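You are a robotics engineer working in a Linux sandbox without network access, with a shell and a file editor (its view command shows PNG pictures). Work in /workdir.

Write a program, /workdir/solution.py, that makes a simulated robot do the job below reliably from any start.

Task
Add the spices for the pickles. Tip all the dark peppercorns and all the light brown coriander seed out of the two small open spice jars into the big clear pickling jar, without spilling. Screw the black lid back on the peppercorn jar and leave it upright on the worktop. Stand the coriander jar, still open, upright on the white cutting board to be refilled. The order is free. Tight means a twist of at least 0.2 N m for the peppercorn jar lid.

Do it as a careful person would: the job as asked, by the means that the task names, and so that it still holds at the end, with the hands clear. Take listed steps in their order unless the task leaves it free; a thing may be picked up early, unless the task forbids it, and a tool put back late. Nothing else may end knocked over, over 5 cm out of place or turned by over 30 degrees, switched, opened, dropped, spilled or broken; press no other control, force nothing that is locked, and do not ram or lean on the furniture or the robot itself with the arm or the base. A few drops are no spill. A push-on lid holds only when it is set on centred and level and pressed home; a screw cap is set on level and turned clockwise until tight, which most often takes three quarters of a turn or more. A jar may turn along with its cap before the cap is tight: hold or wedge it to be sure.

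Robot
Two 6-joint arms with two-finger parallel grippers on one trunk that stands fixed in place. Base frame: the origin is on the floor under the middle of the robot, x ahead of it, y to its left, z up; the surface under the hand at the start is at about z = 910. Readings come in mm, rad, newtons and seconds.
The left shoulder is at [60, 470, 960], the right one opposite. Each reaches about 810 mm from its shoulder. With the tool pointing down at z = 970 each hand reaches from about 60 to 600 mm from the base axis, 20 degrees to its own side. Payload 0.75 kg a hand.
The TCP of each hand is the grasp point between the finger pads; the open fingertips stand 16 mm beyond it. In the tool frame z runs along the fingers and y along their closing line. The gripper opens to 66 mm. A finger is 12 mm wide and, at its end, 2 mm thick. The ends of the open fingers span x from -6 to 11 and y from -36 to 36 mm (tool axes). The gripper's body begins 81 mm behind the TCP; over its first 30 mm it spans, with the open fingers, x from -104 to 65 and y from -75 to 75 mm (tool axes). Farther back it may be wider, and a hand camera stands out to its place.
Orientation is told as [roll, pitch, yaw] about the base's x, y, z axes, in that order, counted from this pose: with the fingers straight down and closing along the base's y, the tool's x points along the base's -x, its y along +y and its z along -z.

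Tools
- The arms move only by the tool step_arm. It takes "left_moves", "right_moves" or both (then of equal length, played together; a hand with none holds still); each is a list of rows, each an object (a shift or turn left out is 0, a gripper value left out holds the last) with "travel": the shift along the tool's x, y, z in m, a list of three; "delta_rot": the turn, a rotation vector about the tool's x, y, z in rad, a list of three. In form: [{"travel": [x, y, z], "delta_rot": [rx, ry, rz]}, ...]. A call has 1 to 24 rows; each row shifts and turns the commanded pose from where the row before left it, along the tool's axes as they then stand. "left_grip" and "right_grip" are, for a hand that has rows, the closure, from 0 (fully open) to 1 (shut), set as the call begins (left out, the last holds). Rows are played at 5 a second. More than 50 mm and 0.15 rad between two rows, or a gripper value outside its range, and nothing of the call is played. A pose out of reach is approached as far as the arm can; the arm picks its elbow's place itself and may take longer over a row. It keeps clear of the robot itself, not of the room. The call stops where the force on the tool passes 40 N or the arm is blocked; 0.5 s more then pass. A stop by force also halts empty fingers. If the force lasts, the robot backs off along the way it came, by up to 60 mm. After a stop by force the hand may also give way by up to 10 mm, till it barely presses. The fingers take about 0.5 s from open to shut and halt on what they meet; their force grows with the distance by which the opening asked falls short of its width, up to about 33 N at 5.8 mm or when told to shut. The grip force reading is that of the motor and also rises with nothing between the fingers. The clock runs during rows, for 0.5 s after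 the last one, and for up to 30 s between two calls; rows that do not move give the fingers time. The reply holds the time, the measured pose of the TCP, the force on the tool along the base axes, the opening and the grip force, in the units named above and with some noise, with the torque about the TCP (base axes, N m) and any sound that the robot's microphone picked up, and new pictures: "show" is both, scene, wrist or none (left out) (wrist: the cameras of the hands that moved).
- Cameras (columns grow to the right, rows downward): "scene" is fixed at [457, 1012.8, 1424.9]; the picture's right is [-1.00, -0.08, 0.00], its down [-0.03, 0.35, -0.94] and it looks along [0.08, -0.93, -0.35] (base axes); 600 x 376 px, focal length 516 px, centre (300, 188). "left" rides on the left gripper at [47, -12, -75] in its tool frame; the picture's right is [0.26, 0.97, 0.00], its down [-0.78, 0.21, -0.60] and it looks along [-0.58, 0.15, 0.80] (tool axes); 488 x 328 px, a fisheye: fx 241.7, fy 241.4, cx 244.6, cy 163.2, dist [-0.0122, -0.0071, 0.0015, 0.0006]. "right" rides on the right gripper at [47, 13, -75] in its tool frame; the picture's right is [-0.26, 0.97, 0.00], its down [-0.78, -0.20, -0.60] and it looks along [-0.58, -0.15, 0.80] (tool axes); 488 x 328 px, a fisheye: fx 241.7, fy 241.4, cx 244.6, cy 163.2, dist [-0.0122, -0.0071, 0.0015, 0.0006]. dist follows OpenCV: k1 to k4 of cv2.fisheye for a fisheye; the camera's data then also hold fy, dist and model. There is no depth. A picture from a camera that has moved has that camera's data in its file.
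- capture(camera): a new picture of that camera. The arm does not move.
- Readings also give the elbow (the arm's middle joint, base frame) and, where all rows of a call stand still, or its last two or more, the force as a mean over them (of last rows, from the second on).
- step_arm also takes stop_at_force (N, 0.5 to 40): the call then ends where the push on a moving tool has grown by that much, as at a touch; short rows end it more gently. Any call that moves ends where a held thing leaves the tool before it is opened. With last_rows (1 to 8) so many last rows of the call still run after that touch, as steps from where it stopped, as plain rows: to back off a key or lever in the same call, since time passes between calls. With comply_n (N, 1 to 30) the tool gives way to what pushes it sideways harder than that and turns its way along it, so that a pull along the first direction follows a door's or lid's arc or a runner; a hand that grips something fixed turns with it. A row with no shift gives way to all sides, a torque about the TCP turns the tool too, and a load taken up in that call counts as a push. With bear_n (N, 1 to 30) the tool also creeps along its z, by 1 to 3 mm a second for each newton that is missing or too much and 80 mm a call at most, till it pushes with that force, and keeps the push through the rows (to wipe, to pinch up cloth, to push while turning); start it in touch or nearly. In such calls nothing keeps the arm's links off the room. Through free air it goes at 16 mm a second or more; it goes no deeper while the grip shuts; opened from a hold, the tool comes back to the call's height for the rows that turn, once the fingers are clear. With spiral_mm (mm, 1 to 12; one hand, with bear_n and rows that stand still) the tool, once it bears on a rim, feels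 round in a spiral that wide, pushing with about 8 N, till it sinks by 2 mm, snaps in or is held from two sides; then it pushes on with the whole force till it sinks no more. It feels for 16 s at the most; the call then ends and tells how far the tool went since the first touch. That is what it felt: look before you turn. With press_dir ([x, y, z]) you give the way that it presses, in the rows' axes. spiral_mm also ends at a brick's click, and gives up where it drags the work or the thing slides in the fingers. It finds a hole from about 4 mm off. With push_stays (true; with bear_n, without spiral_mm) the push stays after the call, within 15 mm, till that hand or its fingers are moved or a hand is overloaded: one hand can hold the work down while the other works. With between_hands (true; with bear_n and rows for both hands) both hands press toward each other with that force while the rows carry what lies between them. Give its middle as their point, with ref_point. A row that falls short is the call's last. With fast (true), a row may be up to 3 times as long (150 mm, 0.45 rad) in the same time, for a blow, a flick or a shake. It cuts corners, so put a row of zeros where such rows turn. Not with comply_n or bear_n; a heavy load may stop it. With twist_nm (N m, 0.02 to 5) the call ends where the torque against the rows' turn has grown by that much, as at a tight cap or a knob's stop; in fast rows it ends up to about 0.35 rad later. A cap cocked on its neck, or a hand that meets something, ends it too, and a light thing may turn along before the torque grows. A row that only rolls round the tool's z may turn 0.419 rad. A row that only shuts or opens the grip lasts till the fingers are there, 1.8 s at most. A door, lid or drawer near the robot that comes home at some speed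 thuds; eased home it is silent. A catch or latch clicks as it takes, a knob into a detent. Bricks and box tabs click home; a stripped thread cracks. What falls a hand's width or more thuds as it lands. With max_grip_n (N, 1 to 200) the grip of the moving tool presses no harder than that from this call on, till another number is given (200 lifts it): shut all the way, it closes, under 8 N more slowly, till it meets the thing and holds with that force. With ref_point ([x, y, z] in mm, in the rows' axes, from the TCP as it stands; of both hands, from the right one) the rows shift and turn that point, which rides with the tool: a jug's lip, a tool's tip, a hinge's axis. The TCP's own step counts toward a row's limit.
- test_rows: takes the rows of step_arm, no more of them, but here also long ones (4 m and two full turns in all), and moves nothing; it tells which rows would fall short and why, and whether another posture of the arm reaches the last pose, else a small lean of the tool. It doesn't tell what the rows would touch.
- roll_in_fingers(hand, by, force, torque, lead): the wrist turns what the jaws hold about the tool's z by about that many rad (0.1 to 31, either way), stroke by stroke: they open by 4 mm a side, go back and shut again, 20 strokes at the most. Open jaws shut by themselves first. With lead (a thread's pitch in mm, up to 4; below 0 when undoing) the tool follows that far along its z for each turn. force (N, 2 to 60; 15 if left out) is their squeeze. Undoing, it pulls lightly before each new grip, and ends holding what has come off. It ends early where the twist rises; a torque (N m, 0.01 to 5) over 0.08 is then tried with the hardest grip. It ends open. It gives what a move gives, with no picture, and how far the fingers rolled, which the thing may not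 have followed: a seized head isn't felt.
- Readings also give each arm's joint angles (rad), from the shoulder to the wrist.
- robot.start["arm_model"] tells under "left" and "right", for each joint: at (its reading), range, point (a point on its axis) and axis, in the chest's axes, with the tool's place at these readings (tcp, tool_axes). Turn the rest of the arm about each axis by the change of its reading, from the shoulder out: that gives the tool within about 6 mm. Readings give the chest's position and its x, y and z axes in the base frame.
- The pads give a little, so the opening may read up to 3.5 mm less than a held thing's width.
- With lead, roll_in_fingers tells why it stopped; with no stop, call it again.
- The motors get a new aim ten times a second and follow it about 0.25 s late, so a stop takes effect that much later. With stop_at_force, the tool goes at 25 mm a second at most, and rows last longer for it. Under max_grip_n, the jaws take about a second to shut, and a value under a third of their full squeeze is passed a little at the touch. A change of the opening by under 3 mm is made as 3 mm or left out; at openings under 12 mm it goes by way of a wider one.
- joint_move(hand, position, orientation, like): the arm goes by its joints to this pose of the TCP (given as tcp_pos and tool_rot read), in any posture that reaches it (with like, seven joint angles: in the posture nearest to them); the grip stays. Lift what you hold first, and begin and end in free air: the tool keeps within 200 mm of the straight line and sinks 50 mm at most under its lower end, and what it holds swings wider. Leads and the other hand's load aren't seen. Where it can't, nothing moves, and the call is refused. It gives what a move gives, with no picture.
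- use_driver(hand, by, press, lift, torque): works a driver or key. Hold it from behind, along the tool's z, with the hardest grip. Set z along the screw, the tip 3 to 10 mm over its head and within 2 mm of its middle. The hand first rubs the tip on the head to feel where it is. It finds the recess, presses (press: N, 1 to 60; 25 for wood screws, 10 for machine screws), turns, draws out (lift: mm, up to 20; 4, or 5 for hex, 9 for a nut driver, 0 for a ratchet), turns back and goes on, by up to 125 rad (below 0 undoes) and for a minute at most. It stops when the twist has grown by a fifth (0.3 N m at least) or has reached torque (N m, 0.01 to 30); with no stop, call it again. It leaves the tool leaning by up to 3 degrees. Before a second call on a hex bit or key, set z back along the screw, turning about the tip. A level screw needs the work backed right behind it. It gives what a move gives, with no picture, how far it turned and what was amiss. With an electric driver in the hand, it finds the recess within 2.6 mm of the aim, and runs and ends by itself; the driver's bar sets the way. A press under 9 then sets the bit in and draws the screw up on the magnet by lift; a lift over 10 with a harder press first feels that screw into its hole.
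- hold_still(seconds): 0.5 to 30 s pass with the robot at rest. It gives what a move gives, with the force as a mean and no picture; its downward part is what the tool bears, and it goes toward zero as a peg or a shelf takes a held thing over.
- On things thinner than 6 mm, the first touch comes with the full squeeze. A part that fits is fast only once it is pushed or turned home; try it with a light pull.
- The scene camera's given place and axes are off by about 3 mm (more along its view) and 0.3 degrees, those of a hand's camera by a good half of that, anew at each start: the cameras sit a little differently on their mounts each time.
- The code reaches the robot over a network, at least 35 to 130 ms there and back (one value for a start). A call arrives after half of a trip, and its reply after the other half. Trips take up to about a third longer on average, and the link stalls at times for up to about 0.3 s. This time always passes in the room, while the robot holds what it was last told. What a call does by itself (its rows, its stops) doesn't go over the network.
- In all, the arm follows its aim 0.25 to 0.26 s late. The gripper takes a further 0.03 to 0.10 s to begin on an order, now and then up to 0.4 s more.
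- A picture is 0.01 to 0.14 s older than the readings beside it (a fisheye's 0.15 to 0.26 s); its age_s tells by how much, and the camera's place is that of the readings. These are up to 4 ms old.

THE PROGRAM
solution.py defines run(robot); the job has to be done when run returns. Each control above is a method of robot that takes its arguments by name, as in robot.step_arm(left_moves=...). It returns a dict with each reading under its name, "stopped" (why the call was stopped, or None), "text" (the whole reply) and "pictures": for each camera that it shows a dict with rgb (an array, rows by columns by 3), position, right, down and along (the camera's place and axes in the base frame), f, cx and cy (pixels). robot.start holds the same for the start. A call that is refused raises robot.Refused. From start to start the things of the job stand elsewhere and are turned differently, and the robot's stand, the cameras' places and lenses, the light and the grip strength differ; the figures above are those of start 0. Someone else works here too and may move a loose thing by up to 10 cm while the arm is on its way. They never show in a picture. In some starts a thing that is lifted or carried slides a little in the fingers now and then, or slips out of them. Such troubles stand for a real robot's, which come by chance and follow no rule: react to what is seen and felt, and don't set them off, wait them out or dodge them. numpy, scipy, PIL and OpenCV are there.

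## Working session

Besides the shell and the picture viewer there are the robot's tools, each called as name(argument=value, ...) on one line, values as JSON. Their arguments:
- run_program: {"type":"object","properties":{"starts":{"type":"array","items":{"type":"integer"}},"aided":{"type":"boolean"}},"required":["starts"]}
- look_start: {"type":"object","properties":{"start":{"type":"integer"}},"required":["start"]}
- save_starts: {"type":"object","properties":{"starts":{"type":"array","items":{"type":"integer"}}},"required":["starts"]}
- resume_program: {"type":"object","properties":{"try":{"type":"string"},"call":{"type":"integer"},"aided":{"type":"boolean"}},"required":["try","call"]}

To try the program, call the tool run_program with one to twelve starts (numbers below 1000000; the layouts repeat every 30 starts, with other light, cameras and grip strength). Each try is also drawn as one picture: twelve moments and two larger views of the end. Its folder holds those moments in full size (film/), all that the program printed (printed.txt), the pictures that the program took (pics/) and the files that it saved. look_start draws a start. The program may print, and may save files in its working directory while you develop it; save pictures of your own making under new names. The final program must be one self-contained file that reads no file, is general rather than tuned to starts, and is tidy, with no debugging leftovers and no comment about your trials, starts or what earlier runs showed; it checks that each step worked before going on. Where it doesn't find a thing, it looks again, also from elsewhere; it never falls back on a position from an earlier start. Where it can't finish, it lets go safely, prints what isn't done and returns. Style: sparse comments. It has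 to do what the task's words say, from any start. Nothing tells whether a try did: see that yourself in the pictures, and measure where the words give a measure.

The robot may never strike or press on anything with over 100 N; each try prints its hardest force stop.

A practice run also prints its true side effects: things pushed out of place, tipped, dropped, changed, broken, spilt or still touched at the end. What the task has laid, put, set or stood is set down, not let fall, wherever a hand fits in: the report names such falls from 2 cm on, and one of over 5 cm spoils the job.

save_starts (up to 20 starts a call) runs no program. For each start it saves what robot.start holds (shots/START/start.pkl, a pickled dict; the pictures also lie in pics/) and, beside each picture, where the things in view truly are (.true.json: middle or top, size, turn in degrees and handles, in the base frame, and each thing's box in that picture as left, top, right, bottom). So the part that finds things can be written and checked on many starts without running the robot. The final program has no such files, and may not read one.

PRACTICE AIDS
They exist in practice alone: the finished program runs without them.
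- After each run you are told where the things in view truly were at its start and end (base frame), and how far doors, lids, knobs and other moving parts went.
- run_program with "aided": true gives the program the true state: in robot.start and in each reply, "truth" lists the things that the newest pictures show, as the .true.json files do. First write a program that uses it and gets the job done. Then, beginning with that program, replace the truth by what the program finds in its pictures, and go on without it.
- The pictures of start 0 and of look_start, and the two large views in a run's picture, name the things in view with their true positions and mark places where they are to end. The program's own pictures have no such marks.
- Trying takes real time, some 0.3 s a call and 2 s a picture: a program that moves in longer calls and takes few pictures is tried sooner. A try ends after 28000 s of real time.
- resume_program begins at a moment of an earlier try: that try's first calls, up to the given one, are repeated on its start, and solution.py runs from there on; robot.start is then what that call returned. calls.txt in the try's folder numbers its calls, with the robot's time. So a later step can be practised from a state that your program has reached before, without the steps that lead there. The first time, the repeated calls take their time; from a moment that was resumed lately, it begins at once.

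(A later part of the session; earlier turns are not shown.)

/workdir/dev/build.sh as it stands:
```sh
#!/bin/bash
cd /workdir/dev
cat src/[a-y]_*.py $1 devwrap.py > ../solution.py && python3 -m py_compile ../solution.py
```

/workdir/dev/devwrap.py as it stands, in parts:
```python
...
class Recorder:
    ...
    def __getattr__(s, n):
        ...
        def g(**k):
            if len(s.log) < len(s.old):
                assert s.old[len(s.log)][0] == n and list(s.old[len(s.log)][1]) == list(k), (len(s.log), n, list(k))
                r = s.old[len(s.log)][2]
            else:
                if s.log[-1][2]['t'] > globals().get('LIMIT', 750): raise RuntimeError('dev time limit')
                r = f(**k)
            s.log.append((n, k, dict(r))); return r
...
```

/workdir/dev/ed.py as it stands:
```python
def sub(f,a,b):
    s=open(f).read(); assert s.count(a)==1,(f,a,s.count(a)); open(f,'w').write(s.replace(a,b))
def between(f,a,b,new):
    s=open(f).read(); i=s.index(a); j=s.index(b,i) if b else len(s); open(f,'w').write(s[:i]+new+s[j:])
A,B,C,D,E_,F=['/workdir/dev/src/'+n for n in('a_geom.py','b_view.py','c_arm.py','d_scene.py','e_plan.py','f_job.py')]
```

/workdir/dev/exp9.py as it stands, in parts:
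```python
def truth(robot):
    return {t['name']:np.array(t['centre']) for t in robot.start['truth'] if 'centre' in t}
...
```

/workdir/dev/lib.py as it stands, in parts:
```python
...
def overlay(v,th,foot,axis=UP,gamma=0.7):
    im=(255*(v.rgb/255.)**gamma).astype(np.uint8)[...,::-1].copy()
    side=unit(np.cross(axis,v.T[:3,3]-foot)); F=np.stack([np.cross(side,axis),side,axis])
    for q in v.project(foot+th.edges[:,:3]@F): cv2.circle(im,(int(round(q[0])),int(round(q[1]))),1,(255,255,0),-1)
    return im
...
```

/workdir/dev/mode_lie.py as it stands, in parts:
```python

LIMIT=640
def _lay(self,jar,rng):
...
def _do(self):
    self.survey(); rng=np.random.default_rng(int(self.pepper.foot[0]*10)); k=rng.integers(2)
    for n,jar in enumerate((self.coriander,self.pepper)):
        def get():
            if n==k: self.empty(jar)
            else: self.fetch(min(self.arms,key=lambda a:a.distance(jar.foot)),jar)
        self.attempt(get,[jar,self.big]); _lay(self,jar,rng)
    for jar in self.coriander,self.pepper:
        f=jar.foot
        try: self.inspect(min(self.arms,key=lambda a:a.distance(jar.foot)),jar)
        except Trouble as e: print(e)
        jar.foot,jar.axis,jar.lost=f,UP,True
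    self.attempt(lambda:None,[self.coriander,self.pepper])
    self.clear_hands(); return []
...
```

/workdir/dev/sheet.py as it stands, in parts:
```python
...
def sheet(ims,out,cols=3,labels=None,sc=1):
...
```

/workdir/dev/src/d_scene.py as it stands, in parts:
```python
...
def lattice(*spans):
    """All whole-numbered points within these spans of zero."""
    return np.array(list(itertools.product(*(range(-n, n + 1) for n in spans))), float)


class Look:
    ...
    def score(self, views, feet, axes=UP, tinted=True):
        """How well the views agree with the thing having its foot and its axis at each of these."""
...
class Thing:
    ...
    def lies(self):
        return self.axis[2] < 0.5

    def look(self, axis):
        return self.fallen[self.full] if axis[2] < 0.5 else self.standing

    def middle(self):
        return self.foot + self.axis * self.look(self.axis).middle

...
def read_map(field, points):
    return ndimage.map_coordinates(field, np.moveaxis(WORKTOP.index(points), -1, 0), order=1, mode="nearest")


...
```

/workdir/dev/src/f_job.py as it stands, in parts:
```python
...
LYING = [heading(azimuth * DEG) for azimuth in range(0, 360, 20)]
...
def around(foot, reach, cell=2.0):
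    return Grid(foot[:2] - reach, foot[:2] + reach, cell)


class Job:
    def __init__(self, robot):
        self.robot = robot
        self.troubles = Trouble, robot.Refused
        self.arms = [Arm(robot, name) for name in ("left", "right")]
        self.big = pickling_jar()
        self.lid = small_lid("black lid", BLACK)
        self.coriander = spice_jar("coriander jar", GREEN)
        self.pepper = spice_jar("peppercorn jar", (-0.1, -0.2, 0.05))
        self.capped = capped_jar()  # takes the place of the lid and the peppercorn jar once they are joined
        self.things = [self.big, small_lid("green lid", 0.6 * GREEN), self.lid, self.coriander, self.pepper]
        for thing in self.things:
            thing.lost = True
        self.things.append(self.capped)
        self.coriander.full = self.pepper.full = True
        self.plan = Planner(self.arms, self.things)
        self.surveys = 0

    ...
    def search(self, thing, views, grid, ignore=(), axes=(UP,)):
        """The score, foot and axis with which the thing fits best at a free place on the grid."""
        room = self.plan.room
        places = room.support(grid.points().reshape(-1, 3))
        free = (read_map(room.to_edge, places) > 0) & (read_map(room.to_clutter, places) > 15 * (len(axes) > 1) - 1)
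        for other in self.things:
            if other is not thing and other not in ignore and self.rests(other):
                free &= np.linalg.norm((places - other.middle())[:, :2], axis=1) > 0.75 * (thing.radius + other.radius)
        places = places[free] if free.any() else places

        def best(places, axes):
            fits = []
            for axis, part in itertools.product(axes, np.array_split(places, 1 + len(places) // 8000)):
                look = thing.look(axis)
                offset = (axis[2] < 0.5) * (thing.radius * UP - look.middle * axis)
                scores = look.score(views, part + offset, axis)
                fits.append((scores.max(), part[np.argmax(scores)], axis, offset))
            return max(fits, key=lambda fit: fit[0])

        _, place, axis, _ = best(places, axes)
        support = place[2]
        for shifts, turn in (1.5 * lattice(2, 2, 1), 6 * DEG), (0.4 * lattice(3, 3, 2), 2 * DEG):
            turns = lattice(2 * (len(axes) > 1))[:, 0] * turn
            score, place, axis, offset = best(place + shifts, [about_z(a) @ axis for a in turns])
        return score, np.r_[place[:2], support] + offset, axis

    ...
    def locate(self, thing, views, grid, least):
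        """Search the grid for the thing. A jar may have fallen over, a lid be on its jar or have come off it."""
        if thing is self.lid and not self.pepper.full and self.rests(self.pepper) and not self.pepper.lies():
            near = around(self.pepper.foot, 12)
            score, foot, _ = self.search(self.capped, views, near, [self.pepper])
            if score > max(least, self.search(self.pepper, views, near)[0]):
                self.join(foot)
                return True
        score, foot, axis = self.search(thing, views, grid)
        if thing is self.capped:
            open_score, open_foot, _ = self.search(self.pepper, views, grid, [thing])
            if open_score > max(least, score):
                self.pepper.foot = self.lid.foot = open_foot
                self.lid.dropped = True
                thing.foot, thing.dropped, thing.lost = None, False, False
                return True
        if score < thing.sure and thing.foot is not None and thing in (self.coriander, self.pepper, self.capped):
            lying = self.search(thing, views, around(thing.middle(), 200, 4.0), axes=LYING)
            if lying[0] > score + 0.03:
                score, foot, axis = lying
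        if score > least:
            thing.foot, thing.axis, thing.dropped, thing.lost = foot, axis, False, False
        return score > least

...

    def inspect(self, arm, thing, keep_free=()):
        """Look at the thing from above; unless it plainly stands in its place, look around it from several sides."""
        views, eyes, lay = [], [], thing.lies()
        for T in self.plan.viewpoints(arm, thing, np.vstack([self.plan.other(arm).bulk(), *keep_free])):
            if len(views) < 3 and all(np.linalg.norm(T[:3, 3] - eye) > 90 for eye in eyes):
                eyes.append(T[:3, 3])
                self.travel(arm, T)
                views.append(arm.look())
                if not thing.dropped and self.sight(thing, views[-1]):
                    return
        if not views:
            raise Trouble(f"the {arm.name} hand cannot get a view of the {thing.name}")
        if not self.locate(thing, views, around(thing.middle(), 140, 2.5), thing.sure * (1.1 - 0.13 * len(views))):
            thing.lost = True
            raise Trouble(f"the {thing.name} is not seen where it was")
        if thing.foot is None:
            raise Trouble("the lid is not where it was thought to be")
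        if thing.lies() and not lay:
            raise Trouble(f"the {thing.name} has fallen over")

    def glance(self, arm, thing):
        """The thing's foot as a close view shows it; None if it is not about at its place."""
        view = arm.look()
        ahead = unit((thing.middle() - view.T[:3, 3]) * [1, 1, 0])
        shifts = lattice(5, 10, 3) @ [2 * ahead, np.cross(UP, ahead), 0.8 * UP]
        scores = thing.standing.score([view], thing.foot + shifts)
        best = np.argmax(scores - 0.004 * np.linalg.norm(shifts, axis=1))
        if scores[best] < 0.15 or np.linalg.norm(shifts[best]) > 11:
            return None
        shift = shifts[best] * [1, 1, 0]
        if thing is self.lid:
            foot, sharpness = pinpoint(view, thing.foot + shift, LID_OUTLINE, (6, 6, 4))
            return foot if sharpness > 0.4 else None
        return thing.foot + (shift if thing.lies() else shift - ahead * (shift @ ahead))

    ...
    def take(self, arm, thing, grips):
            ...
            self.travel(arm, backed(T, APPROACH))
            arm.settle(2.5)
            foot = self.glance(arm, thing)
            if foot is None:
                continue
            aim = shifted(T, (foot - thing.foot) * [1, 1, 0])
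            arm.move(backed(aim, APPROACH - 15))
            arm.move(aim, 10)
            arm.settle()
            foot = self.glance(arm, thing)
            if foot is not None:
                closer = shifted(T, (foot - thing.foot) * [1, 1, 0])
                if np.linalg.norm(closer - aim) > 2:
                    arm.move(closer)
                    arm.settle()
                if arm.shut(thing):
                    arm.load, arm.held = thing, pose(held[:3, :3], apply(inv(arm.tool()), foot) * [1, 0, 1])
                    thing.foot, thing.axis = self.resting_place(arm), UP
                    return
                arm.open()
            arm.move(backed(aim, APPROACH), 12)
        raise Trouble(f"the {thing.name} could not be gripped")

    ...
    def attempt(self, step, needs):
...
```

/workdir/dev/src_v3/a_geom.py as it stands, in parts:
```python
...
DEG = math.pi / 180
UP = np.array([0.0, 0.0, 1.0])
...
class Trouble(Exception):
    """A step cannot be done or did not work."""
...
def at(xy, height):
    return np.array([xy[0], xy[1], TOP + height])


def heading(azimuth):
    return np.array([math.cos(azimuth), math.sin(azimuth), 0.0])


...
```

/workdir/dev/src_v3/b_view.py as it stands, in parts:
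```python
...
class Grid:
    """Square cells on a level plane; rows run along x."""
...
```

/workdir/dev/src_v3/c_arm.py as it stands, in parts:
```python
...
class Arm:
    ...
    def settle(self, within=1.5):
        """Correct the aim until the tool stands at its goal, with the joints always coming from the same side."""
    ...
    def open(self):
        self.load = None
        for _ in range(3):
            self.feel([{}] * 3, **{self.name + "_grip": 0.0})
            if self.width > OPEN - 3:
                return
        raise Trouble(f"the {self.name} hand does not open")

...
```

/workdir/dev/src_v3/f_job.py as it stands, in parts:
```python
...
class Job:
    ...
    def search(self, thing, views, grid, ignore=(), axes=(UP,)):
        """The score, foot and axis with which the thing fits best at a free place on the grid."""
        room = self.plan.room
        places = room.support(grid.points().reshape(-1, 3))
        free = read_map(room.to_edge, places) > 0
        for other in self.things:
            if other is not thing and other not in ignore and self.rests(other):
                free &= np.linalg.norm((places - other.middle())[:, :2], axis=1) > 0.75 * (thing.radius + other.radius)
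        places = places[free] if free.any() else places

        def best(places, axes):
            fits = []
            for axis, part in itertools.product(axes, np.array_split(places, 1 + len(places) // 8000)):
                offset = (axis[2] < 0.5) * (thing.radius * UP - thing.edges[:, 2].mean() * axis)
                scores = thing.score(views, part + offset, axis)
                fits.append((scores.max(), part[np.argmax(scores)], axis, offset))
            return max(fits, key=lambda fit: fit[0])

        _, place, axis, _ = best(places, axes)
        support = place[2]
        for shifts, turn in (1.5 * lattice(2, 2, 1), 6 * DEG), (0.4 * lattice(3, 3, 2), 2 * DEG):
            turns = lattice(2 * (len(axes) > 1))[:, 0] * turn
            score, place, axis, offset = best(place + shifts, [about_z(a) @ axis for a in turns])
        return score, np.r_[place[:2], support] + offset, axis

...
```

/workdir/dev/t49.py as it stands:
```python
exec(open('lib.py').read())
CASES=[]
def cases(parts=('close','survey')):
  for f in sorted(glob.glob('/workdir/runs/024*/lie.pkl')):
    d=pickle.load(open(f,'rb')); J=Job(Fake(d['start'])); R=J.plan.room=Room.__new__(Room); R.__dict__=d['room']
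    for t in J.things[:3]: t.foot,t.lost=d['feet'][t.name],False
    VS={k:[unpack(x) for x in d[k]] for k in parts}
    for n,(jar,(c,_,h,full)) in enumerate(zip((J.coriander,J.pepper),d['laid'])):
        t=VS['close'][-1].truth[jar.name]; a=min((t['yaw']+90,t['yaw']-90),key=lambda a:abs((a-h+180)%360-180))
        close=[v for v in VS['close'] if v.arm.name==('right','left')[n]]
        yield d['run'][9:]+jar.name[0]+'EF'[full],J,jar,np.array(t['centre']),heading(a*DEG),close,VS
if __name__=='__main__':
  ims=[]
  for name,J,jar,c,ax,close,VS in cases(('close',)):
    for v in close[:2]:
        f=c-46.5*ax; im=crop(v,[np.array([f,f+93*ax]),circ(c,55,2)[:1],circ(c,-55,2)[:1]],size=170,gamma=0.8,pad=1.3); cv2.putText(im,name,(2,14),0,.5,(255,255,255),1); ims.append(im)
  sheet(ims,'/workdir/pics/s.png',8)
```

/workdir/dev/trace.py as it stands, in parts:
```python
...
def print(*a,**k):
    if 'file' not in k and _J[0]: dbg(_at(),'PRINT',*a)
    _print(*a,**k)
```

```bash
cd /workdir/dev && cat > t56.py <<'E'
exec(open('t49.py').read().split("if __name__")[0])
ims=[]
for name,J,jar,c,ax,close,VS in cases(('close','later','first')):
    jar.full=name[-1]=='F'
    for v in VS['later']:
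        t=v.truth[jar.name]; cc=np.array(t['centre'])
        if t['tilt']<80 or np.linalg.norm(v.T[:3,3]-cc)>190 or v.width<60: continue
        a=max((heading((t['yaw']+k)*DEG) for k in(90,-90)),key=lambda a:a@ax); f=cc-46.5*a; f[2]=934
        o=[]
        for lk in jar.standing,jar.look(a):
            sh=lattice(10,10,3)@[a,np.cross(UP,a),.8*UP]; S=lk.score([v],f+sh,a); b=np.argmax(S-.004*np.linalg.norm(sh,axis=1)); o.append('%.2f (%.0f,%.0f)'%(S[b],sh[b]@a,sh[b]@np.cross(UP,a)))
        print(name,v.call,'far %.0f'%np.linalg.norm(v.T[:3,3]-cc),*o,'flipped %.2f'%lk.score([v],f+118*a+sh,-a).max())
        jar.edges=lk.edges; im=overlay(v,jar,f,a); cv2.putText(im,'%s %d'%(name,v.call),(2,24),0,.9,(255,255,255),2); ims.append(cv2.resize(im,None,fx=.6,fy=.6,interpolation=cv2.INTER_AREA))
sheet(ims[:12],'/workdir/pics/s.png',4)
E
export OMP_NUM_THREADS=1; python3 t56.py | head -40
```

```text
0cE 207 far 154 0.27 (-0,-2) 0.40 (-10,-1) flipped 0.28
0cE 213 far 89 0.14 (0,0) 0.13 (1,-1) flipped 0.14
0cE 218 far 156 0.29 (0,-3) 0.41 (-10,-1) flipped 0.27
0pF 180 far 157 0.35 (2,-0) 0.46 (2,-0) flipped 0.23
0pF 184 far 90 0.24 (2,-1) 0.37 (4,-1) flipped 0.10
18cF 197 far 154 0.36 (-9,2) 0.54 (2,2) flipped 0.34
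18cF 204 far 90 0.17 (0,2) 0.27 (0,4) flipped 0.22
18cF 217 far 135 0.24 (2,3) 0.26 (-2,4) flipped 0.17
18pE 168 far 153 0.30 (-3,-1) 0.39 (-3,-0) flipped 0.16
18pE 172 far 90 0.22 (-0,3) 0.19 (-1,2) flipped 0.11
3cE 180 far 159 0.34 (-1,-1) 0.29 (-2,-1) flipped 0.13
3cE 185 far 107 0.35 (-0,-2) 0.32 (-1,-2) flipped 0.19
3cE 190 far 159 0.26 (-0,-2) 0.31 (-0,-1) flipped 0.19
3pF 161 far 144 0.00 (0,0) 0.00 (0,0) flipped 0.00
7cE 171 far 153 0.31 (-3,-1) 0.38 (-3,-1) flipped 0.18
7cE 178 far 92 0.18 (-3,0) 0.16 (-4,-0) flipped 0.11
7pF 194 far 159 0.38 (4,3) 0.52 (4,3) flipped 0.30
7pF 199 far 160 0.38 (4,2) 0.52 (4,2) flipped 0.29
7pF 203 far 93 0.35 (4,2) 0.38 (3,2) flipped 0.23
7pF 208 far 157 0.39 (3,3) 0.52 (2,4) flipped 0.27
7pF 212 far 91 0.28 (3,-1) 0.33 (4,2) flipped 0.21
```

View /workdir/pics/s.png

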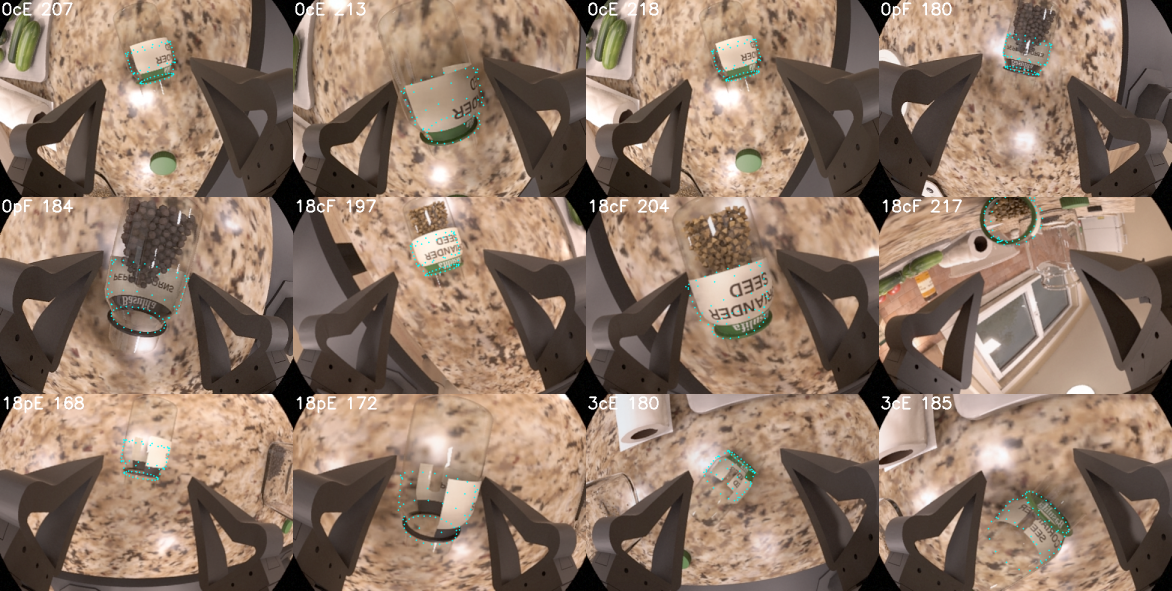

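```bash
cd /workdir/dev && cat > /tmp/e3.py <<'E'
import sys; sys.path.insert(0,'/workdir/dev')
from ed import *
sub(F,'''        free = (read_map(room.to_edge, places) > 0) & (read_map(room.to_clutter, places) > 15 * (len(axes) > 1) - 1)
''','''        free = read_map(room.to_edge, places) > 0
        if len(axes) > 1:
            free &= read_map(room.to_clutter, places) > 15
''')
between(F,'        if score < thing.sure and thing.foot is not None','    def inspect(','''        if score < thing.sure and thing.fallen and thing.foot is not None:
            lying = self.search(thing, views, grid, axes=LYING)
            if lying[0] > max(score, 0.7 * thing.sure) + 0.03:
                (score, foot, axis), least = lying, 1.5 * least
        if score > least:
            thing.foot, thing.axis, thing.dropped, thing.lost = foot, axis, False, False
        return score > least

    def sight(self, thing, view):
        """Whether the view shows the thing standing about at its last place; if so, that place is updated."""
        score, foot, _ = self.search(thing, [view], around(thing.foot, 12))
        if score > thing.sure:
            thing.foot = foot
        return score > thing.sure

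''')
between(F,'                if not thing.dropped and self.sight(','        if thing.foot is None:\n            raise Trouble("the lid is not','''                if not (thing.dropped or lay) and self.sight(thing, views[-1]):
                    return
        if not views:
            thing.lost = True
            raise Trouble(f"the {arm.name} hand cannot get a view of the {thing.name}")
        if not self.locate(thing, views, around(thing.middle(), 140, 2.5), thing.sure * (1.1 - 0.13 * len(views))):
            thing.lost = True
            raise Trouble(f"the {thing.name} is not seen where it was")
''')
sub(F,'''scores = thing.standing.score([view], thing.foot + shifts)''','''scores = thing.look(thing.axis).score([view], thing.foot + shifts, thing.axis)''')
sub(F,'''            arm.settle()
            foot = self.glance(arm, thing)
            if foot is not None:
''','''            arm.settle()
            if not thing.lies():
                foot = self.glance(arm, thing)
            if foot is not None:
''')
sub(F,'''        raise Trouble(f"the {thing.name} could not be gripped")''','''        thing.lost = True
        raise Trouble(f"the {thing.name} could not be gripped")''')
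E
python3 /tmp/e3.py; cat > t57.py <<'E'
exec(open('t49.py').read().split("if __name__")[0])
for name,J,jar,c,ax,close,VS in cases(('close','first')):
    if (name[-2]=='c')!=(sys.argv[1]=='c'): continue
    jar.full=True; o=J.pepper if jar is J.coriander else J.coriander
    t=VS['first'][-1].truth[o.name]; o.foot,o.axis,o.lost=at(t['centre'],0),UP,False
    c=np.array(VS['first'][-1].truth[jar.name]['centre']); G=Grid((200,-680),(760,560),5.)
    up=J.search(jar,VS['first'],G); sc,f,a=J.search(jar,VS['first'],G,axes=LYING); o.lost=True
    print('%5s up %.2f lying %.2f'%(name,up[0],sc),f+46*a-c,flush=True)
E
export OMP_NUM_THREADS=1; (timeout 560 python3 t57.py c > /tmp/c.txt 2>&1 & timeout 560 python3 t57.py p > /tmp/p.txt 2>&1; wait); cat /tmp/c.txt /tmp/p.txt | head -30
```

```text
  0cE up 0.27 lying 0.14 [129.6  118.21 -22.  ]
 12cE up 0.26 lying 0.14 [-96.43  86.34 -22.  ]
 18cF up 0.22 lying 0.15 [-18.62  80.14 -22.  ]
 26cF up 0.22 lying 0.13 [-67.99 139.85 -22.  ]
  3cE up 0.22 lying 0.13 [-133.91   84.05  -22.  ]
  7cE up 0.28 lying 0.14 [-82.8   44.17 -22.  ]
  0pF up 0.26 lying 0.15 [  75.45 -592.65  -22.  ]
 12pF up 0.19 lying 0.12 [ -61.28 -172.72  -22.  ]
 18pE up 0.26 lying 0.14 [-143.88 -157.02  -22.  ]
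 26pE up 0.23 lying 0.13 [  42.54 -107.7   -22.  ]
  3pF up 0.22 lying 0.14 [ 155.02 -364.44  -22.  ]
  7pF up 0.26 lying 0.12 [  94.6  -322.04  -22.  ]
```

```bash
cd /workdir/dev && cat > /tmp/e4.py <<'E'
import sys; sys.path.insert(0,'/workdir/dev')
from ed import *
sub(F,'''            if lying[0] > max(score, 0.7 * thing.sure) + 0.03:
                (score, foot, axis), least = lying, 1.5 * least
''','''            if lying[0] > max(score + 0.03, 1.5 * least):
                score, foot, axis = lying
''')
sub('/workdir/dev/devwrap.py',"'LIMIT', 750","'LIMIT', 1100")
between('/workdir/dev/mode_lie.py','    for jar in self.coriander,self.pepper:\n        f=jar.foot','    self.attempt(lambda:None','')
sub('/workdir/dev/mode_lie.py','LIMIT=640','LIMIT=800')
E
python3 /tmp/e4.py; export OMP_NUM_THREADS=1; python3 t22.py 0 23 2>&1 | cut -c1-250; ./build.sh trace.py
```

```text
0 cpu2 t274 r:cor20/m30 ->(656,-416) l:pep20/m30 ->(312,120) l:bla118/m25 ->(376,216) r:pep5/m30 l:bla90/m29 l-stroke19
23 cpu3 t357 r:cor20/m-1 ->(312,-56) l:cor20/m22 ->(312,-56) r:cor20/m30 ->(640,-368) l:pep20/m30 ->(312,104) l:bla118/m30 ->(344,216) r:pep5/m30 l:bla90/m23 l-stroke19
```

run_program(starts=[23,5,14,12,15,18,20,21,22,24,26,29], aided=true)

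```text
start 23: the program ran to its end; ended at 607 s after 308 calls; force stops 0; side effects: none; picture: runs/025_start23/film.png
truly, at the start (base frame, mm): peppercorn jar middle [377.0, 297.0, 956.0], turned 136.0 degrees; pickling jar middle [500.0, 172.0, 1005.0], turned 78.0 degrees; coriander jar middle [517.0, 58.0, 956.0], turned -84.0 degrees; cutting board top [699.0, -260.0, 920.0], turned -90.0 degrees; peppercorn jar lid middle [380.0, 220.0, 917.0], turned -90.0 degrees; jar lid middle [650.0, 440.0, 916.0], turned -90.0 degrees; top drawer middle [509.0, 528.0, 784.0], slid to 0.0 (shut 0.0, open 475.0); pickling cucumber middle [610.0, -237.0, 934.0], turned -132.0 degrees
truly, at the end (base frame, mm): peppercorn jar middle [317.0, 149.0, 956.0], turned 92.0 degrees; pickling jar middle [500.0, 172.0, 1005.0], turned 78.0 degrees; coriander jar middle [658.0, -351.0, 966.0], turned -155.0 degrees; cutting board top [699.0, -260.0, 920.0], turned -90.0 degrees; peppercorn jar lid middle [317.0, 149.0, 999.0], turned -108.0 degrees; jar lid middle [650.0, 440.0, 916.0], turned -90.0 degrees; pickling cucumber middle [610.0, -237.0, 934.0], turned -132.0 degrees
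truly, parts that move: top drawer slides from 0 (shut) to 475 (open) mm: 0 at the start, 0 to 0 on the way, 0 at the end; kitchen scale tare button slides from 0 (shut) to 2 (open) mm: -0 at the start, -0 to -0 on the way, -0 at the end; second drawer slides from 0 (shut) to 475 (open) mm: 0 at the start, 0 to 0 on the way, 0 at the end
All done.

start 5: the program ran to its end; ended at 476 s after 261 calls; force stops 0; side effects: none; picture: runs/025_start5/film.png
truly, at the start (base frame, mm): peppercorn jar middle [500.0, 226.0, 956.0], turned 37.0 degrees; pickling jar middle [519.0, 62.0, 1005.0], turned 91.0 degrees; coriander jar middle [487.0, -173.0, 956.0], turned 34.0 degrees; cutting board top [749.0, -260.0, 920.0], turned -90.0 degrees; peppercorn jar lid middle [430.0, 220.0, 917.0], turned -90.0 degrees
truly, at the end (base frame, mm): peppercorn jar middle [359.0, 154.0, 956.0], turned 11.0 degrees; pickling jar middle [519.0, 62.0, 1005.0], turned 91.0 degrees; coriander jar middle [704.0, -362.0, 966.0], turned 18.0 degrees; cutting board top [749.0, -260.0, 920.0], turned -90.0 degrees; peppercorn jar lid middle [359.0, 154.0, 999.0], turned -46.0 degrees
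truly, parts that move: browning dial turns from 0 (shut) to 250 (open) degrees: 0 at the start, 0 to 0 on the way, 0 at the end; top drawer slides from 0 (shut) to 475 (open) mm: 0 at the start, 0 to 0 on the way, 0 at the end
All done.

start 14: the program ran to its end; ended at 1100 s after 451 calls; force stops 3, the hardest at 40 N; side effects: none; picture: runs/025_start14/film.png
truly, at the start (base frame, mm): peppercorn jar middle [387.0, 239.0, 956.0], turned 91.0 degrees; pickling jar middle [489.0, 118.0, 1005.0], turned 104.0 degrees; coriander jar middle [476.0, -170.0, 956.0], turned -111.0 degrees; cutting board top [699.0, -310.0, 920.0], turned -90.0 degrees; peppercorn jar lid middle [380.0, 170.0, 917.0], turned -90.0 degrees; pickling cucumber middle [610.0, -287.0, 934.0], turned -132.0 degrees; top drawer middle [509.0, 478.0, 784.0], slid to 0.0 (shut 0.0, open 475.0); jar lid middle [650.0, 390.0, 916.0], turned -90.0 degrees
truly, at the end (base frame, mm): peppercorn jar middle [326.0, 479.0, 956.0], turned 46.0 degrees; pickling jar middle [489.0, 118.0, 1005.0], turned 104.0 degrees; coriander jar middle [631.0, -419.0, 966.0], turned -93.0 degrees; cutting board top [699.0, -310.0, 920.0], turned -90.0 degrees; peppercorn jar lid middle [326.0, 479.0, 1002.0], turned -5.0 degrees; coriander jar lid middle [355.0, -30.0, 917.0], turned -90.0 degrees; kitchen scale tare button middle [624.0, 615.0, 929.0], slid to -0.0 (shut 0.0, open 2.0); top drawer middle [509.0, 478.0, 784.0], slid to 0.0 (shut 0.0, open 475.0); jar lid middle [650.0, 390.0, 916.0], turned -90.0 degrees
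truly, parts that move: top drawer slides from 0 (shut) to 475 (open) mm: 0 at the start, 0 to 0 on the way, 0 at the end; kitchen scale tare button slides from 0 (shut) to 2 (open) mm: -0 at the start, -0 to -0 on the way, -0 at the end; second drawer slides from 0 (shut) to 475 (open) mm: 0 at the start, 0 to 0 on the way, 0 at the end
Trouble: stopped in row 5 (left hand): the held thing left the tool; the commanded pose is now the measured one
Trouble: the lid does not go onto the neck
Trouble: stopped in row 22 (left hand): the force on the tool passed its limit at 40 N (the readings are from after the stop); the commanded pose is now the measured one
Trouble: the peppercorn jar has fallen over
Trouble: stopped in row 9 (left hand): the force on the tool passed its limit at 40 N (the readings are from after the stop); the commanded pose is now the measured one
Trouble: the peppercorn jar is not seen where it was
Trouble: stopped in row 9 (left hand): the force on the tool passed its limit at 40 N (the readings are from after the stop); the commanded pose is now the measured one
Trouble: stopped in row 5 (left hand): the held thing left the tool; the commanded pose is now the measured one
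Trouble: the black lid has slipped out of the fingers
Trouble: the peppercorn jar is not found
Trouble: the peppercorn jar is not found
Trouble: the peppercorn jar is not found
EXC RuntimeError('dev time limit')

start 12: the program ran to its end; ended at 877 s after 424 calls; force stops 0; side effects: none; picture: runs/025_start12/film.png
truly, at the start (base frame, mm): peppercorn jar middle [402.0, 313.0, 956.0], turned -46.0 degrees; pickling jar middle [489.0, 76.0, 1005.0], turned -14.0 degrees; coriander jar middle [437.0, -161.0, 956.0], turned -45.0 degrees; cutting board top [699.0, -310.0, 920.0], turned -90.0 degrees; peppercorn jar lid middle [380.0, 170.0, 917.0], turned -90.0 degrees; pickling cucumber middle [610.0, -287.0, 934.0], turned -132.0 degrees; top drawer middle [509.0, 478.0, 784.0], slid to 0.0 (shut 0.0, open 475.0); jar lid middle [650.0, 390.0, 916.0], turned -90.0 degrees
truly, at the end (base frame, mm): peppercorn jar middle [330.0, 49.0, 956.0], turned 134.0 degrees; pickling jar middle [489.0, 76.0, 1005.0], turned -14.0 degrees; coriander jar middle [640.0, -412.0, 966.0], turned -70.0 degrees; cutting board top [699.0, -310.0, 920.0], turned -90.0 degrees; pickling cucumber middle [610.0, -287.0, 934.0], turned -132.0 degrees; kitchen scale tare button middle [624.0, 615.0, 929.0], slid to -0.0 (shut 0.0, open 2.0); jar lid middle [650.0, 390.0, 916.0], turned -90.0 degrees; peppercorn jar lid middle [330.0, 49.0, 999.0], turned -124.0 degrees
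truly, parts that move: top drawer slides from 0 (shut) to 475 (open) mm: 0 at the start, 0 to 0 on the way, 0 at the end; kitchen scale tare button slides from 0 (shut) to 2 (open) mm: -0 at the start, -0 to -0 on the way, -0 at the end; browning dial turns from 0 (shut) to 250 (open) degrees: 0 at the start, 0 to 0 on the way, 0 at the end; second drawer slides from 0 (shut) to 475 (open) mm: 0 at the start, 0 to 0 on the way, 0 at the end
Trouble: stopped in row 4 (left hand): the held thing left the tool; the commanded pose is now the measured one
Trouble: stopped in row 6 (left hand): the held thing left the tool; the commanded pose is now the measured one
Trouble: the peppercorn jar has fallen over
Trouble: the hand has no room to turn the lid
All done.

start 15: the program ran to its end; ended at 464 s after 236 calls; force stops 0; side effects: none; picture: runs/025_start15/film.png
truly, at the start (base frame, mm): peppercorn jar middle [391.0, 227.0, 956.0], turned 88.0 degrees; pickling jar middle [448.0, -10.0, 1005.0], turned -3.0 degrees; coriander jar middle [387.0, -139.0, 956.0], turned -51.0 degrees; cutting board top [649.0, -360.0, 920.0], turned -90.0 degrees; kitchen scale tare button middle [574.0, 565.0, 929.0], slid to -0.0 (shut 0.0, open 2.0); pickling cucumber middle [560.0, -337.0, 934.0], turned -132.0 degrees; pickling cucumber middle [536.0, -239.0, 935.0], turned -112.0 degrees; jar lid middle [600.0, 340.0, 916.0], turned -90.0 degrees; pickling cucumber middle [567.0, -255.0, 934.0], turned -113.0 degrees; peppercorn jar lid middle [330.0, 120.0, 917.0], turned -90.0 degrees; cutting board middle [649.0, -379.0, 915.0], turned -89.0 degrees; pickling cucumber middle [661.0, -361.0, 935.0], turned -174.0 degrees
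truly, at the end (base frame, mm): peppercorn jar middle [250.0, 103.0, 956.0], turned 66.0 degrees; pickling jar middle [448.0, -10.0, 1005.0], turned -3.0 degrees; coriander jar middle [599.0, -470.0, 966.0], turned -67.0 degrees; cutting board top [649.0, -360.0, 920.0], turned -90.0 degrees; pickling cucumber middle [560.0, -337.0, 934.0], turned -132.0 degrees; pickling cucumber middle [536.0, -239.0, 935.0], turned -112.0 degrees; peppercorn jar lid middle [250.0, 103.0, 999.0], turned -59.0 degrees; jar lid middle [600.0, 340.0, 916.0], turned -90.0 degrees; pickling cucumber middle [567.0, -255.0, 934.0], turned -113.0 degrees; cutting board middle [649.0, -379.0, 915.0], turned -89.0 degrees; pickling cucumber middle [661.0, -361.0, 935.0], turned -174.0 degrees; pickling cucumber middle [659.0, -313.0, 936.0], turned 173.0 degrees
truly, parts that move: kitchen scale tare button slides from 0 (shut) to 2 (open) mm: -0 at the start, -0 to -0 on the way, -0 at the end; top drawer slides from 0 (shut) to 475 (open) mm: 0 at the start, 0 to 0 on the way, 0 at the end; browning dial turns from 0 (shut) to 250 (open) degrees: 0 at the start, 0 to 0 on the way, 0 at the end; second drawer slides from 0 (shut) to 475 (open) mm: 0 at the start, 0 to 0 on the way, 0 at the end
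All done.

start 18: the program ran to its end; ended at 668 s after 358 calls; force stops 0; side effects: none; picture: runs/025_start18/film.png
truly, at the start (base frame, mm): peppercorn jar middle [532.0, 250.0, 956.0], turned 163.0 degrees; pickling jar middle [530.0, 38.0, 1005.0], turned -1.0 degrees; coriander jar middle [429.0, -213.0, 956.0], turned -76.0 degrees; cutting board top [749.0, -360.0, 920.0], turned -90.0 degrees; peppercorn jar lid middle [430.0, 120.0, 917.0], turned -90.0 degrees; pickling cucumber middle [660.0, -337.0, 934.0], turned -132.0 degrees
truly, at the end (base frame, mm): peppercorn jar middle [371.0, 226.0, 956.0], turned 119.0 degrees; pickling jar middle [530.0, 38.0, 1005.0], turned -1.0 degrees; coriander jar middle [707.0, -458.0, 966.0], turned -77.0 degrees; cutting board top [749.0, -360.0, 920.0], turned -90.0 degrees; peppercorn jar lid middle [371.0, 226.0, 999.0], turned -60.0 degrees; pickling cucumber middle [660.0, -337.0, 934.0], turned -132.0 degrees
truly, parts that move: kitchen scale tare button slides from 0 (shut) to 2 (open) mm: -0 at the start, -0 to -0 on the way, -0 at the end; browning dial turns from 0 (shut) to 250 (open) degrees: 0 at the start, 0 to 0 on the way, 0 at the end; cancel button slides from 0 (shut) to 2 (open) mm: -0 at the start, -0 to -0 on the way, -0 at the end; top drawer slides from 0 (shut) to 475 (open) mm: 0 at the start, 0 to 0 on the way, 0 at the end
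Trouble: the pickling jar's mouth is not seen under the lip
Trouble: the pickling jar's mouth is not seen under the lip
All done.

start 20: the program ran to its end; ended at 487 s after 263 calls; force stops 0; side effects: none; picture: runs/025_start20/film.png
truly, at the start (base frame, mm): peppercorn jar middle [456.0, 150.0, 956.0], turned -40.0 degrees; pickling jar middle [417.0, -51.0, 1005.0], turned -90.0 degrees; coriander jar middle [454.0, -298.0, 956.0], turned -111.0 degrees; cutting board top [649.0, -360.0, 920.0], turned -90.0 degrees; kitchen scale tare button middle [574.0, 565.0, 929.0], slid to -0.0 (shut 0.0, open 2.0); pickling cucumber middle [560.0, -337.0, 934.0], turned -132.0 degrees; pickling cucumber middle [536.0, -239.0, 935.0], turned -112.0 degrees; jar lid middle [600.0, 340.0, 916.0], turned -90.0 degrees; pickling cucumber middle [567.0, -255.0, 934.0], turned -113.0 degrees; peppercorn jar lid middle [330.0, 120.0, 917.0], turned -90.0 degrees; cutting board middle [649.0, -379.0, 915.0], turned -89.0 degrees; pickling cucumber middle [661.0, -361.0, 935.0], turned -174.0 degrees
truly, at the end (base frame, mm): peppercorn jar middle [252.0, 104.0, 956.0], turned -64.0 degrees; pickling jar middle [417.0, -51.0, 1005.0], turned -90.0 degrees; coriander jar middle [606.0, -460.0, 966.0], turned -78.0 degrees; cutting board top [649.0, -360.0, 920.0], turned -90.0 degrees; pickling cucumber middle [560.0, -337.0, 934.0], turned -132.0 degrees; peppercorn jar lid middle [252.0, 104.0, 999.0], turned -124.0 degrees; pickling cucumber middle [536.0, -239.0, 935.0], turned -112.0 degrees; pickling cucumber middle [567.0, -255.0, 934.0], turned -113.0 degrees; jar lid middle [600.0, 340.0, 916.0], turned -90.0 degrees; top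 drawer middle [459.0, 428.0, 784.0], slid to 0.0 (shut 0.0, open 475.0); cutting board middle [649.0, -379.0, 915.0], turned -89.0 degrees; pickling cucumber middle [661.0, -361.0, 935.0], turned -174.0 degrees; pickling cucumber middle [659.0, -313.0, 936.0], turned 173.0 degrees
truly, parts that move: kitchen scale tare button slides from 0 (shut) to 2 (open) mm: -0 at the start, -0 to -0 on the way, -0 at the end; top drawer slides from 0 (shut) to 475 (open) mm: 0 at the start, 0 to 0 on the way, 0 at the end; browning dial turns from 0 (shut) to 250 (open) degrees: 0 at the start, 0 to 0 on the way, 0 at the end; cancel button slides from 0 (shut) to 2 (open) mm: -0 at the start, -0 to -0 on the way, -0 at the end; second drawer slides from 0 (shut) to 475 (open) mm: 0 at the start, 0 to 0 on the way, 0 at the end
All done.

start 21: the program ran to its end; ended at 481 s after 249 calls; force stops 0; side effects: none; picture: runs/025_start21/film.png
truly, at the start (base frame, mm): peppercorn jar middle [456.0, 298.0, 956.0], turned 29.0 degrees; pickling jar middle [410.0, -21.0, 1005.0], turned -97.0 degrees; coriander jar middle [298.0, -269.0, 956.0], turned -36.0 degrees; cutting board top [649.0, -360.0, 920.0], turned -90.0 degrees; pickling cucumber middle [560.0, -337.0, 934.0], turned -132.0 degrees; kitchen scale tare button middle [574.0, 565.0, 929.0], slid to -0.0 (shut 0.0, open 2.0); pickling cucumber middle [536.0, -239.0, 935.0], turned -112.0 degrees; jar lid middle [600.0, 340.0, 916.0], turned -90.0 degrees; pickling cucumber middle [567.0, -255.0, 934.0], turned -113.0 degrees; peppercorn jar lid middle [330.0, 120.0, 917.0], turned -90.0 degrees; cutting board middle [649.0, -379.0, 915.0], turned -89.0 degrees; pickling cucumber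 middle [661.0, -361.0, 935.0], turned -174.0 degrees
truly, at the end (base frame, mm): peppercorn jar middle [251.0, 99.0, 956.0], turned -5.0 degrees; pickling jar middle [410.0, -21.0, 1005.0], turned -97.0 degrees; coriander jar middle [587.0, -470.0, 966.0], turned -80.0 degrees; cutting board top [649.0, -360.0, 920.0], turned -90.0 degrees; pickling cucumber middle [560.0, -337.0, 934.0], turned -132.0 degrees; pickling cucumber middle [536.0, -239.0, 935.0], turned -112.0 degrees; pickling cucumber middle [567.0, -255.0, 934.0], turned -113.0 degrees; jar lid middle [600.0, 340.0, 916.0], turned -90.0 degrees; peppercorn jar lid middle [251.0, 99.0, 999.0], turned -54.0 degrees; cutting board middle [649.0, -379.0, 915.0], turned -89.0 degrees; pickling cucumber middle [661.0, -361.0, 935.0], turned -174.0 degrees; pickling cucumber middle [659.0, -313.0, 936.0], turned 173.0 degrees
truly, parts that move: kitchen scale tare button slides from 0 (shut) to 2 (open) mm: -0 at the start, -0 to -0 on the way, -0 at the end; top drawer slides from 0 (shut) to 475 (open) mm: 0 at the start, 0 to 0 on the way, 0 at the end; second drawer slides from 0 (shut) to 475 (open) mm: 0 at the start, 0 to 0 on the way, 0 at the end
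All done.

start 22: the program ran to its end; ended at 544 s after 286 calls; force stops 0; side effects: none; picture: runs/025_start22/film.png
truly, at the start (base frame, mm): peppercorn jar middle [326.0, 235.0, 956.0], turned 67.0 degrees; pickling jar middle [428.0, 49.0, 1005.0], turned -2.0 degrees; coriander jar middle [377.0, -149.0, 956.0], turned -64.0 degrees; cutting board top [649.0, -360.0, 920.0], turned -90.0 degrees; pickling cucumber middle [560.0, -337.0, 934.0], turned -132.0 degrees; kitchen scale tare button middle [574.0, 565.0, 929.0], slid to -0.0 (shut 0.0, open 2.0); pickling cucumber middle [536.0, -239.0, 935.0], turned -112.0 degrees; jar lid middle [600.0, 340.0, 916.0], turned -90.0 degrees; pickling cucumber middle [567.0, -255.0, 934.0], turned -113.0 degrees; peppercorn jar lid middle [330.0, 120.0, 917.0], turned -90.0 degrees; cutting board middle [649.0, -379.0, 915.0], turned -89.0 degrees; pickling cucumber middle [661.0, -361.0, 935.0], turned -174.0 degrees
truly, at the end (base frame, mm): peppercorn jar middle [243.0, 61.0, 956.0], turned 41.0 degrees; pickling jar middle [428.0, 49.0, 1005.0], turned -2.0 degrees; coriander jar middle [600.0, -465.0, 966.0], turned -80.0 degrees; cutting board top [649.0, -360.0, 920.0], turned -90.0 degrees; pickling cucumber middle [560.0, -337.0, 934.0], turned -132.0 degrees; pickling cucumber middle [536.0, -239.0, 935.0], turned -112.0 degrees; pickling cucumber middle [567.0, -255.0, 934.0], turned -113.0 degrees; jar lid middle [600.0, 340.0, 916.0], turned -90.0 degrees; cutting board middle [649.0, -379.0, 915.0], turned -89.0 degrees; pickling cucumber middle [661.0, -361.0, 935.0], turned -174.0 degrees; peppercorn jar lid middle [243.0, 61.0, 999.0], turned 166.0 degrees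; pickling cucumber middle [659.0, -313.0, 936.0], turned 173.0 degrees
truly, parts that move: kitchen scale tare button slides from 0 (shut) to 2 (open) mm: -0 at the start, -0 to -0 on the way, -0 at the end; top drawer slides from 0 (shut) to 475 (open) mm: 0 at the start, 0 to 0 on the way, 0 at the end; browning dial turns from 0 (shut) to 250 (open) degrees: 0 at the start, 0 to 0 on the way, 0 at the end; cancel button slides from 0 (shut) to 2 (open) mm: -0 at the start, -0 to -0 on the way, -0 at the end; second drawer slides from 0 (shut) to 475 (open) mm: 0 at the start, 0 to 0 on the way, 0 at the end
All done.

start 24: the program ran to its end; ended at 501 s after 271 calls; force stops 0; side effects: none; picture: runs/025_start24/film.png
truly, at the start (base frame, mm): peppercorn jar middle [396.0, 214.0, 956.0], turned 108.0 degrees; pickling jar middle [459.0, 18.0, 1005.0], turned -57.0 degrees; coriander jar middle [386.0, -124.0, 956.0], turned -141.0 degrees; cutting board top [649.0, -360.0, 920.0], turned -90.0 degrees; kitchen scale tare button middle [574.0, 565.0, 929.0], slid to -0.0 (shut 0.0, open 2.0); pickling cucumber middle [560.0, -337.0, 934.0], turned -132.0 degrees; pickling cucumber middle [536.0, -239.0, 935.0], turned -112.0 degrees; jar lid middle [600.0, 340.0, 916.0], turned -90.0 degrees; top drawer middle [459.0, 428.0, 784.0], slid to 0.0 (shut 0.0, open 475.0); peppercorn jar lid middle [330.0, 120.0, 917.0], turned -90.0 degrees; cutting board middle [649.0, -379.0, 915.0], turned -89.0 degrees; pickling cucumber middle [661.0, -361.0, 935.0], turned -174.0 degrees
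truly, at the end (base frame, mm): peppercorn jar middle [246.0, 104.0, 956.0], turned 83.0 degrees; pickling jar middle [459.0, 18.0, 1005.0], turned -57.0 degrees; coriander jar middle [607.0, -461.0, 966.0], turned -170.0 degrees; cutting board top [649.0, -360.0, 920.0], turned -90.0 degrees; pickling cucumber middle [560.0, -337.0, 934.0], turned -132.0 degrees; kitchen scale tare button middle [574.0, 565.0, 929.0], slid to -0.0 (shut 0.0, open 2.0); pickling cucumber middle [536.0, -239.0, 935.0], turned -112.0 degrees; peppercorn jar lid middle [246.0, 104.0, 999.0], turned -141.0 degrees; jar lid middle [600.0, 340.0, 916.0], turned -90.0 degrees; top drawer middle [459.0, 428.0, 784.0], slid to 0.0 (shut 0.0, open 475.0); pickling cucumber middle [567.0, -255.0, 934.0], turned -113.0 degrees; cutting board middle [649.0, -379.0, 915.0], turned -89.0 degrees; pickling cucumber middle [661.0, -361.0, 935.0], turned -174.0 degrees; pickling cucumber middle [659.0, -313.0, 936.0], turned 173.0 degrees
truly, parts that move: kitchen scale tare button slides from 0 (shut) to 2 (open) mm: -0 at the start, -0 to -0 on the way, -0 at the end; top drawer slides from 0 (shut) to 475 (open) mm: 0 at the start, 0 to 0 on the way, 0 at the end; second drawer slides from 0 (shut) to 475 (open) mm: 0 at the start, 0 to 0 on the way, 0 at the end
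All done.

start 26: the program ran to its end; ended at 1103 s after 361 calls; force stops 0; side effects: pepper jar is still touched; picture: runs/025_start26/film.png
truly, at the start (base frame, mm): peppercorn jar middle [316.0, 126.0, 956.0], turned 77.0 degrees; pickling jar middle [451.0, -8.0, 1005.0], turned 97.0 degrees; coriander jar middle [378.0, -310.0, 956.0], turned -160.0 degrees; cutting board top [649.0, -460.0, 920.0], turned -90.0 degrees; pickling cucumber middle [560.0, -437.0, 934.0], turned -132.0 degrees; pickling cucumber middle [536.0, -339.0, 935.0], turned -112.0 degrees; kitchen scale tare button middle [574.0, 465.0, 929.0], slid to -0.0 (shut 0.0, open 2.0); pickling cucumber middle [567.0, -355.0, 934.0], turned -113.0 degrees; coriander jar lid middle [305.0, -180.0, 917.0], turned -90.0 degrees; cutting board middle [649.0, -479.0, 915.0], turned -89.0 degrees; pickling cucumber middle [661.0, -461.0, 935.0], turned -174.0 degrees; pickling cucumber middle [659.0, -413.0, 936.0], turned 173.0 degrees; kitchen scale middle [660.0, 520.0, 919.0], turned -90.0 degrees; pickling cucumber middle [673.0, -375.0, 936.0], turned 166.0 degrees; jar lid middle [600.0, 240.0, 916.0], turned -90.0 degrees
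truly, at the end (base frame, mm): peppercorn jar middle [381.0, 120.0, 994.0], turned 57.0 degrees; pickling jar middle [451.0, -8.0, 1005.0], turned 97.0 degrees; coriander jar middle [613.0, -558.0, 966.0], turned -156.0 degrees; peppercorn jar lid middle [330.0, 20.0, 917.0], turned -90.0 degrees; jar lid middle [600.0, 240.0, 916.0], turned -90.0 degrees; coriander jar lid middle [305.0, -180.0, 917.0], turned -90.0 degrees; kitchen scale tare button middle [574.0, 465.0, 929.0], slid to -0.0 (shut 0.0, open 2.0); ramekin middle [745.0, 240.0, 933.0], turned -90.0 degrees; paper towel middle [613.0, -206.0, 910.0], its own corners [[511.0, -138.0, 910.0], [497.0, -247.0, 910.0], [715.0, -273.0, 910.0], [729.0, -164.0, 910.0]], 100% lying open; wooden spoon middle [700.0, 355.0, 918.0], turned 0.0 degrees; kitchen scale middle [660.0, 520.0, 919.0], turned -90.0 degrees; paper towel roll middle [641.0, -231.0, 945.0], turned 177.0 degrees
truly, parts that move: kitchen scale tare button slides from 0 (shut) to 2 (open) mm: -0 at the start, -0 to -0 on the way, -0 at the end; top drawer slides from 0 (shut) to 475 (open) mm: 0 at the start, 0 to 0 on the way, 0 at the end; browning dial turns from 0 (shut) to 250 (open) degrees: 0 at the start, 0 to 0 on the way, 0 at the end; second drawer slides from 0 (shut) to 475 (open) mm: 0 at the start, 0 to 0 on the way, 0 at the end
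Trouble: there is no good place for the peppercorn jar
Trouble: there is no good place for the peppercorn jar
Trouble: there is no good place for the peppercorn jar
Trouble: there is no good place for the peppercorn jar
Trouble: there is no good place for the peppercorn jar
Trouble: there is no good place for the peppercorn jar
Trouble: there is no good place for the peppercorn jar
Trouble: there is no good place for the peppercorn jar
Trouble: there is no good place for the peppercorn jar
Trouble: there is no good place for the peppercorn jar
EXC RuntimeError('dev time limit')

start 29: the program ran to its end; ended at 487 s after 259 calls; force stops 0; side effects: none; picture: runs/025_start29/film.png
truly, at the start (base frame, mm): peppercorn jar middle [393.0, 258.0, 956.0], turned 16.0 degrees; pickling jar middle [464.0, -2.0, 1005.0], turned 168.0 degrees; coriander jar middle [396.0, -229.0, 956.0], turned 59.0 degrees; cutting board top [649.0, -360.0, 920.0], turned -90.0 degrees; pickling cucumber middle [560.0, -337.0, 934.0], turned -132.0 degrees; kitchen scale tare button middle [574.0, 565.0, 929.0], slid to -0.0 (shut 0.0, open 2.0); pickling cucumber middle [536.0, -239.0, 935.0], turned -112.0 degrees; jar lid middle [600.0, 340.0, 916.0], turned -90.0 degrees; pickling cucumber middle [567.0, -255.0, 934.0], turned -113.0 degrees; peppercorn jar lid middle [330.0, 120.0, 917.0], turned -90.0 degrees; cutting board middle [649.0, -379.0, 915.0], turned -89.0 degrees; pickling cucumber middle [661.0, -361.0, 935.0], turned -174.0 degrees
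truly, at the end (base frame, mm): peppercorn jar middle [250.0, 104.0, 956.0], turned -6.0 degrees; pickling jar middle [464.0, -2.0, 1005.0], turned 168.0 degrees; coriander jar middle [605.0, -462.0, 966.0], turned 44.0 degrees; cutting board top [649.0, -360.0, 920.0], turned -90.0 degrees; pickling cucumber middle [560.0, -337.0, 934.0], turned -132.0 degrees; pickling cucumber middle [536.0, -239.0, 935.0], turned -112.0 degrees; peppercorn jar lid middle [250.0, 104.0, 999.0], turned 163.0 degrees; pickling cucumber middle [567.0, -255.0, 934.0], turned -113.0 degrees; jar lid middle [600.0, 340.0, 916.0], turned -90.0 degrees; cutting board middle [649.0, -379.0, 915.0], turned -89.0 degrees; pickling cucumber middle [661.0, -361.0, 935.0], turned -174.0 degrees; pickling cucumber middle [659.0, -313.0, 936.0], turned 173.0 degrees
truly, parts that move: kitchen scale tare button slides from 0 (shut) to 2 (open) mm: -0 at the start, -0 to -0 on the way, -0 at the end; top drawer slides from 0 (shut) to 475 (open) mm: 0 at the start, 0 to 0 on the way, 0 at the end; browning dial turns from 0 (shut) to 250 (open) degrees: 0 at the start, 0 to 0 on the way, 0 at the end; cancel button slides from 0 (shut) to 2 (open) mm: -0 at the start, -0 to -0 on the way, -0 at the end; second drawer slides from 0 (shut) to 475 (open) mm: 0 at the start, 0 to 0 on the way, 0 at the end
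All done.
```

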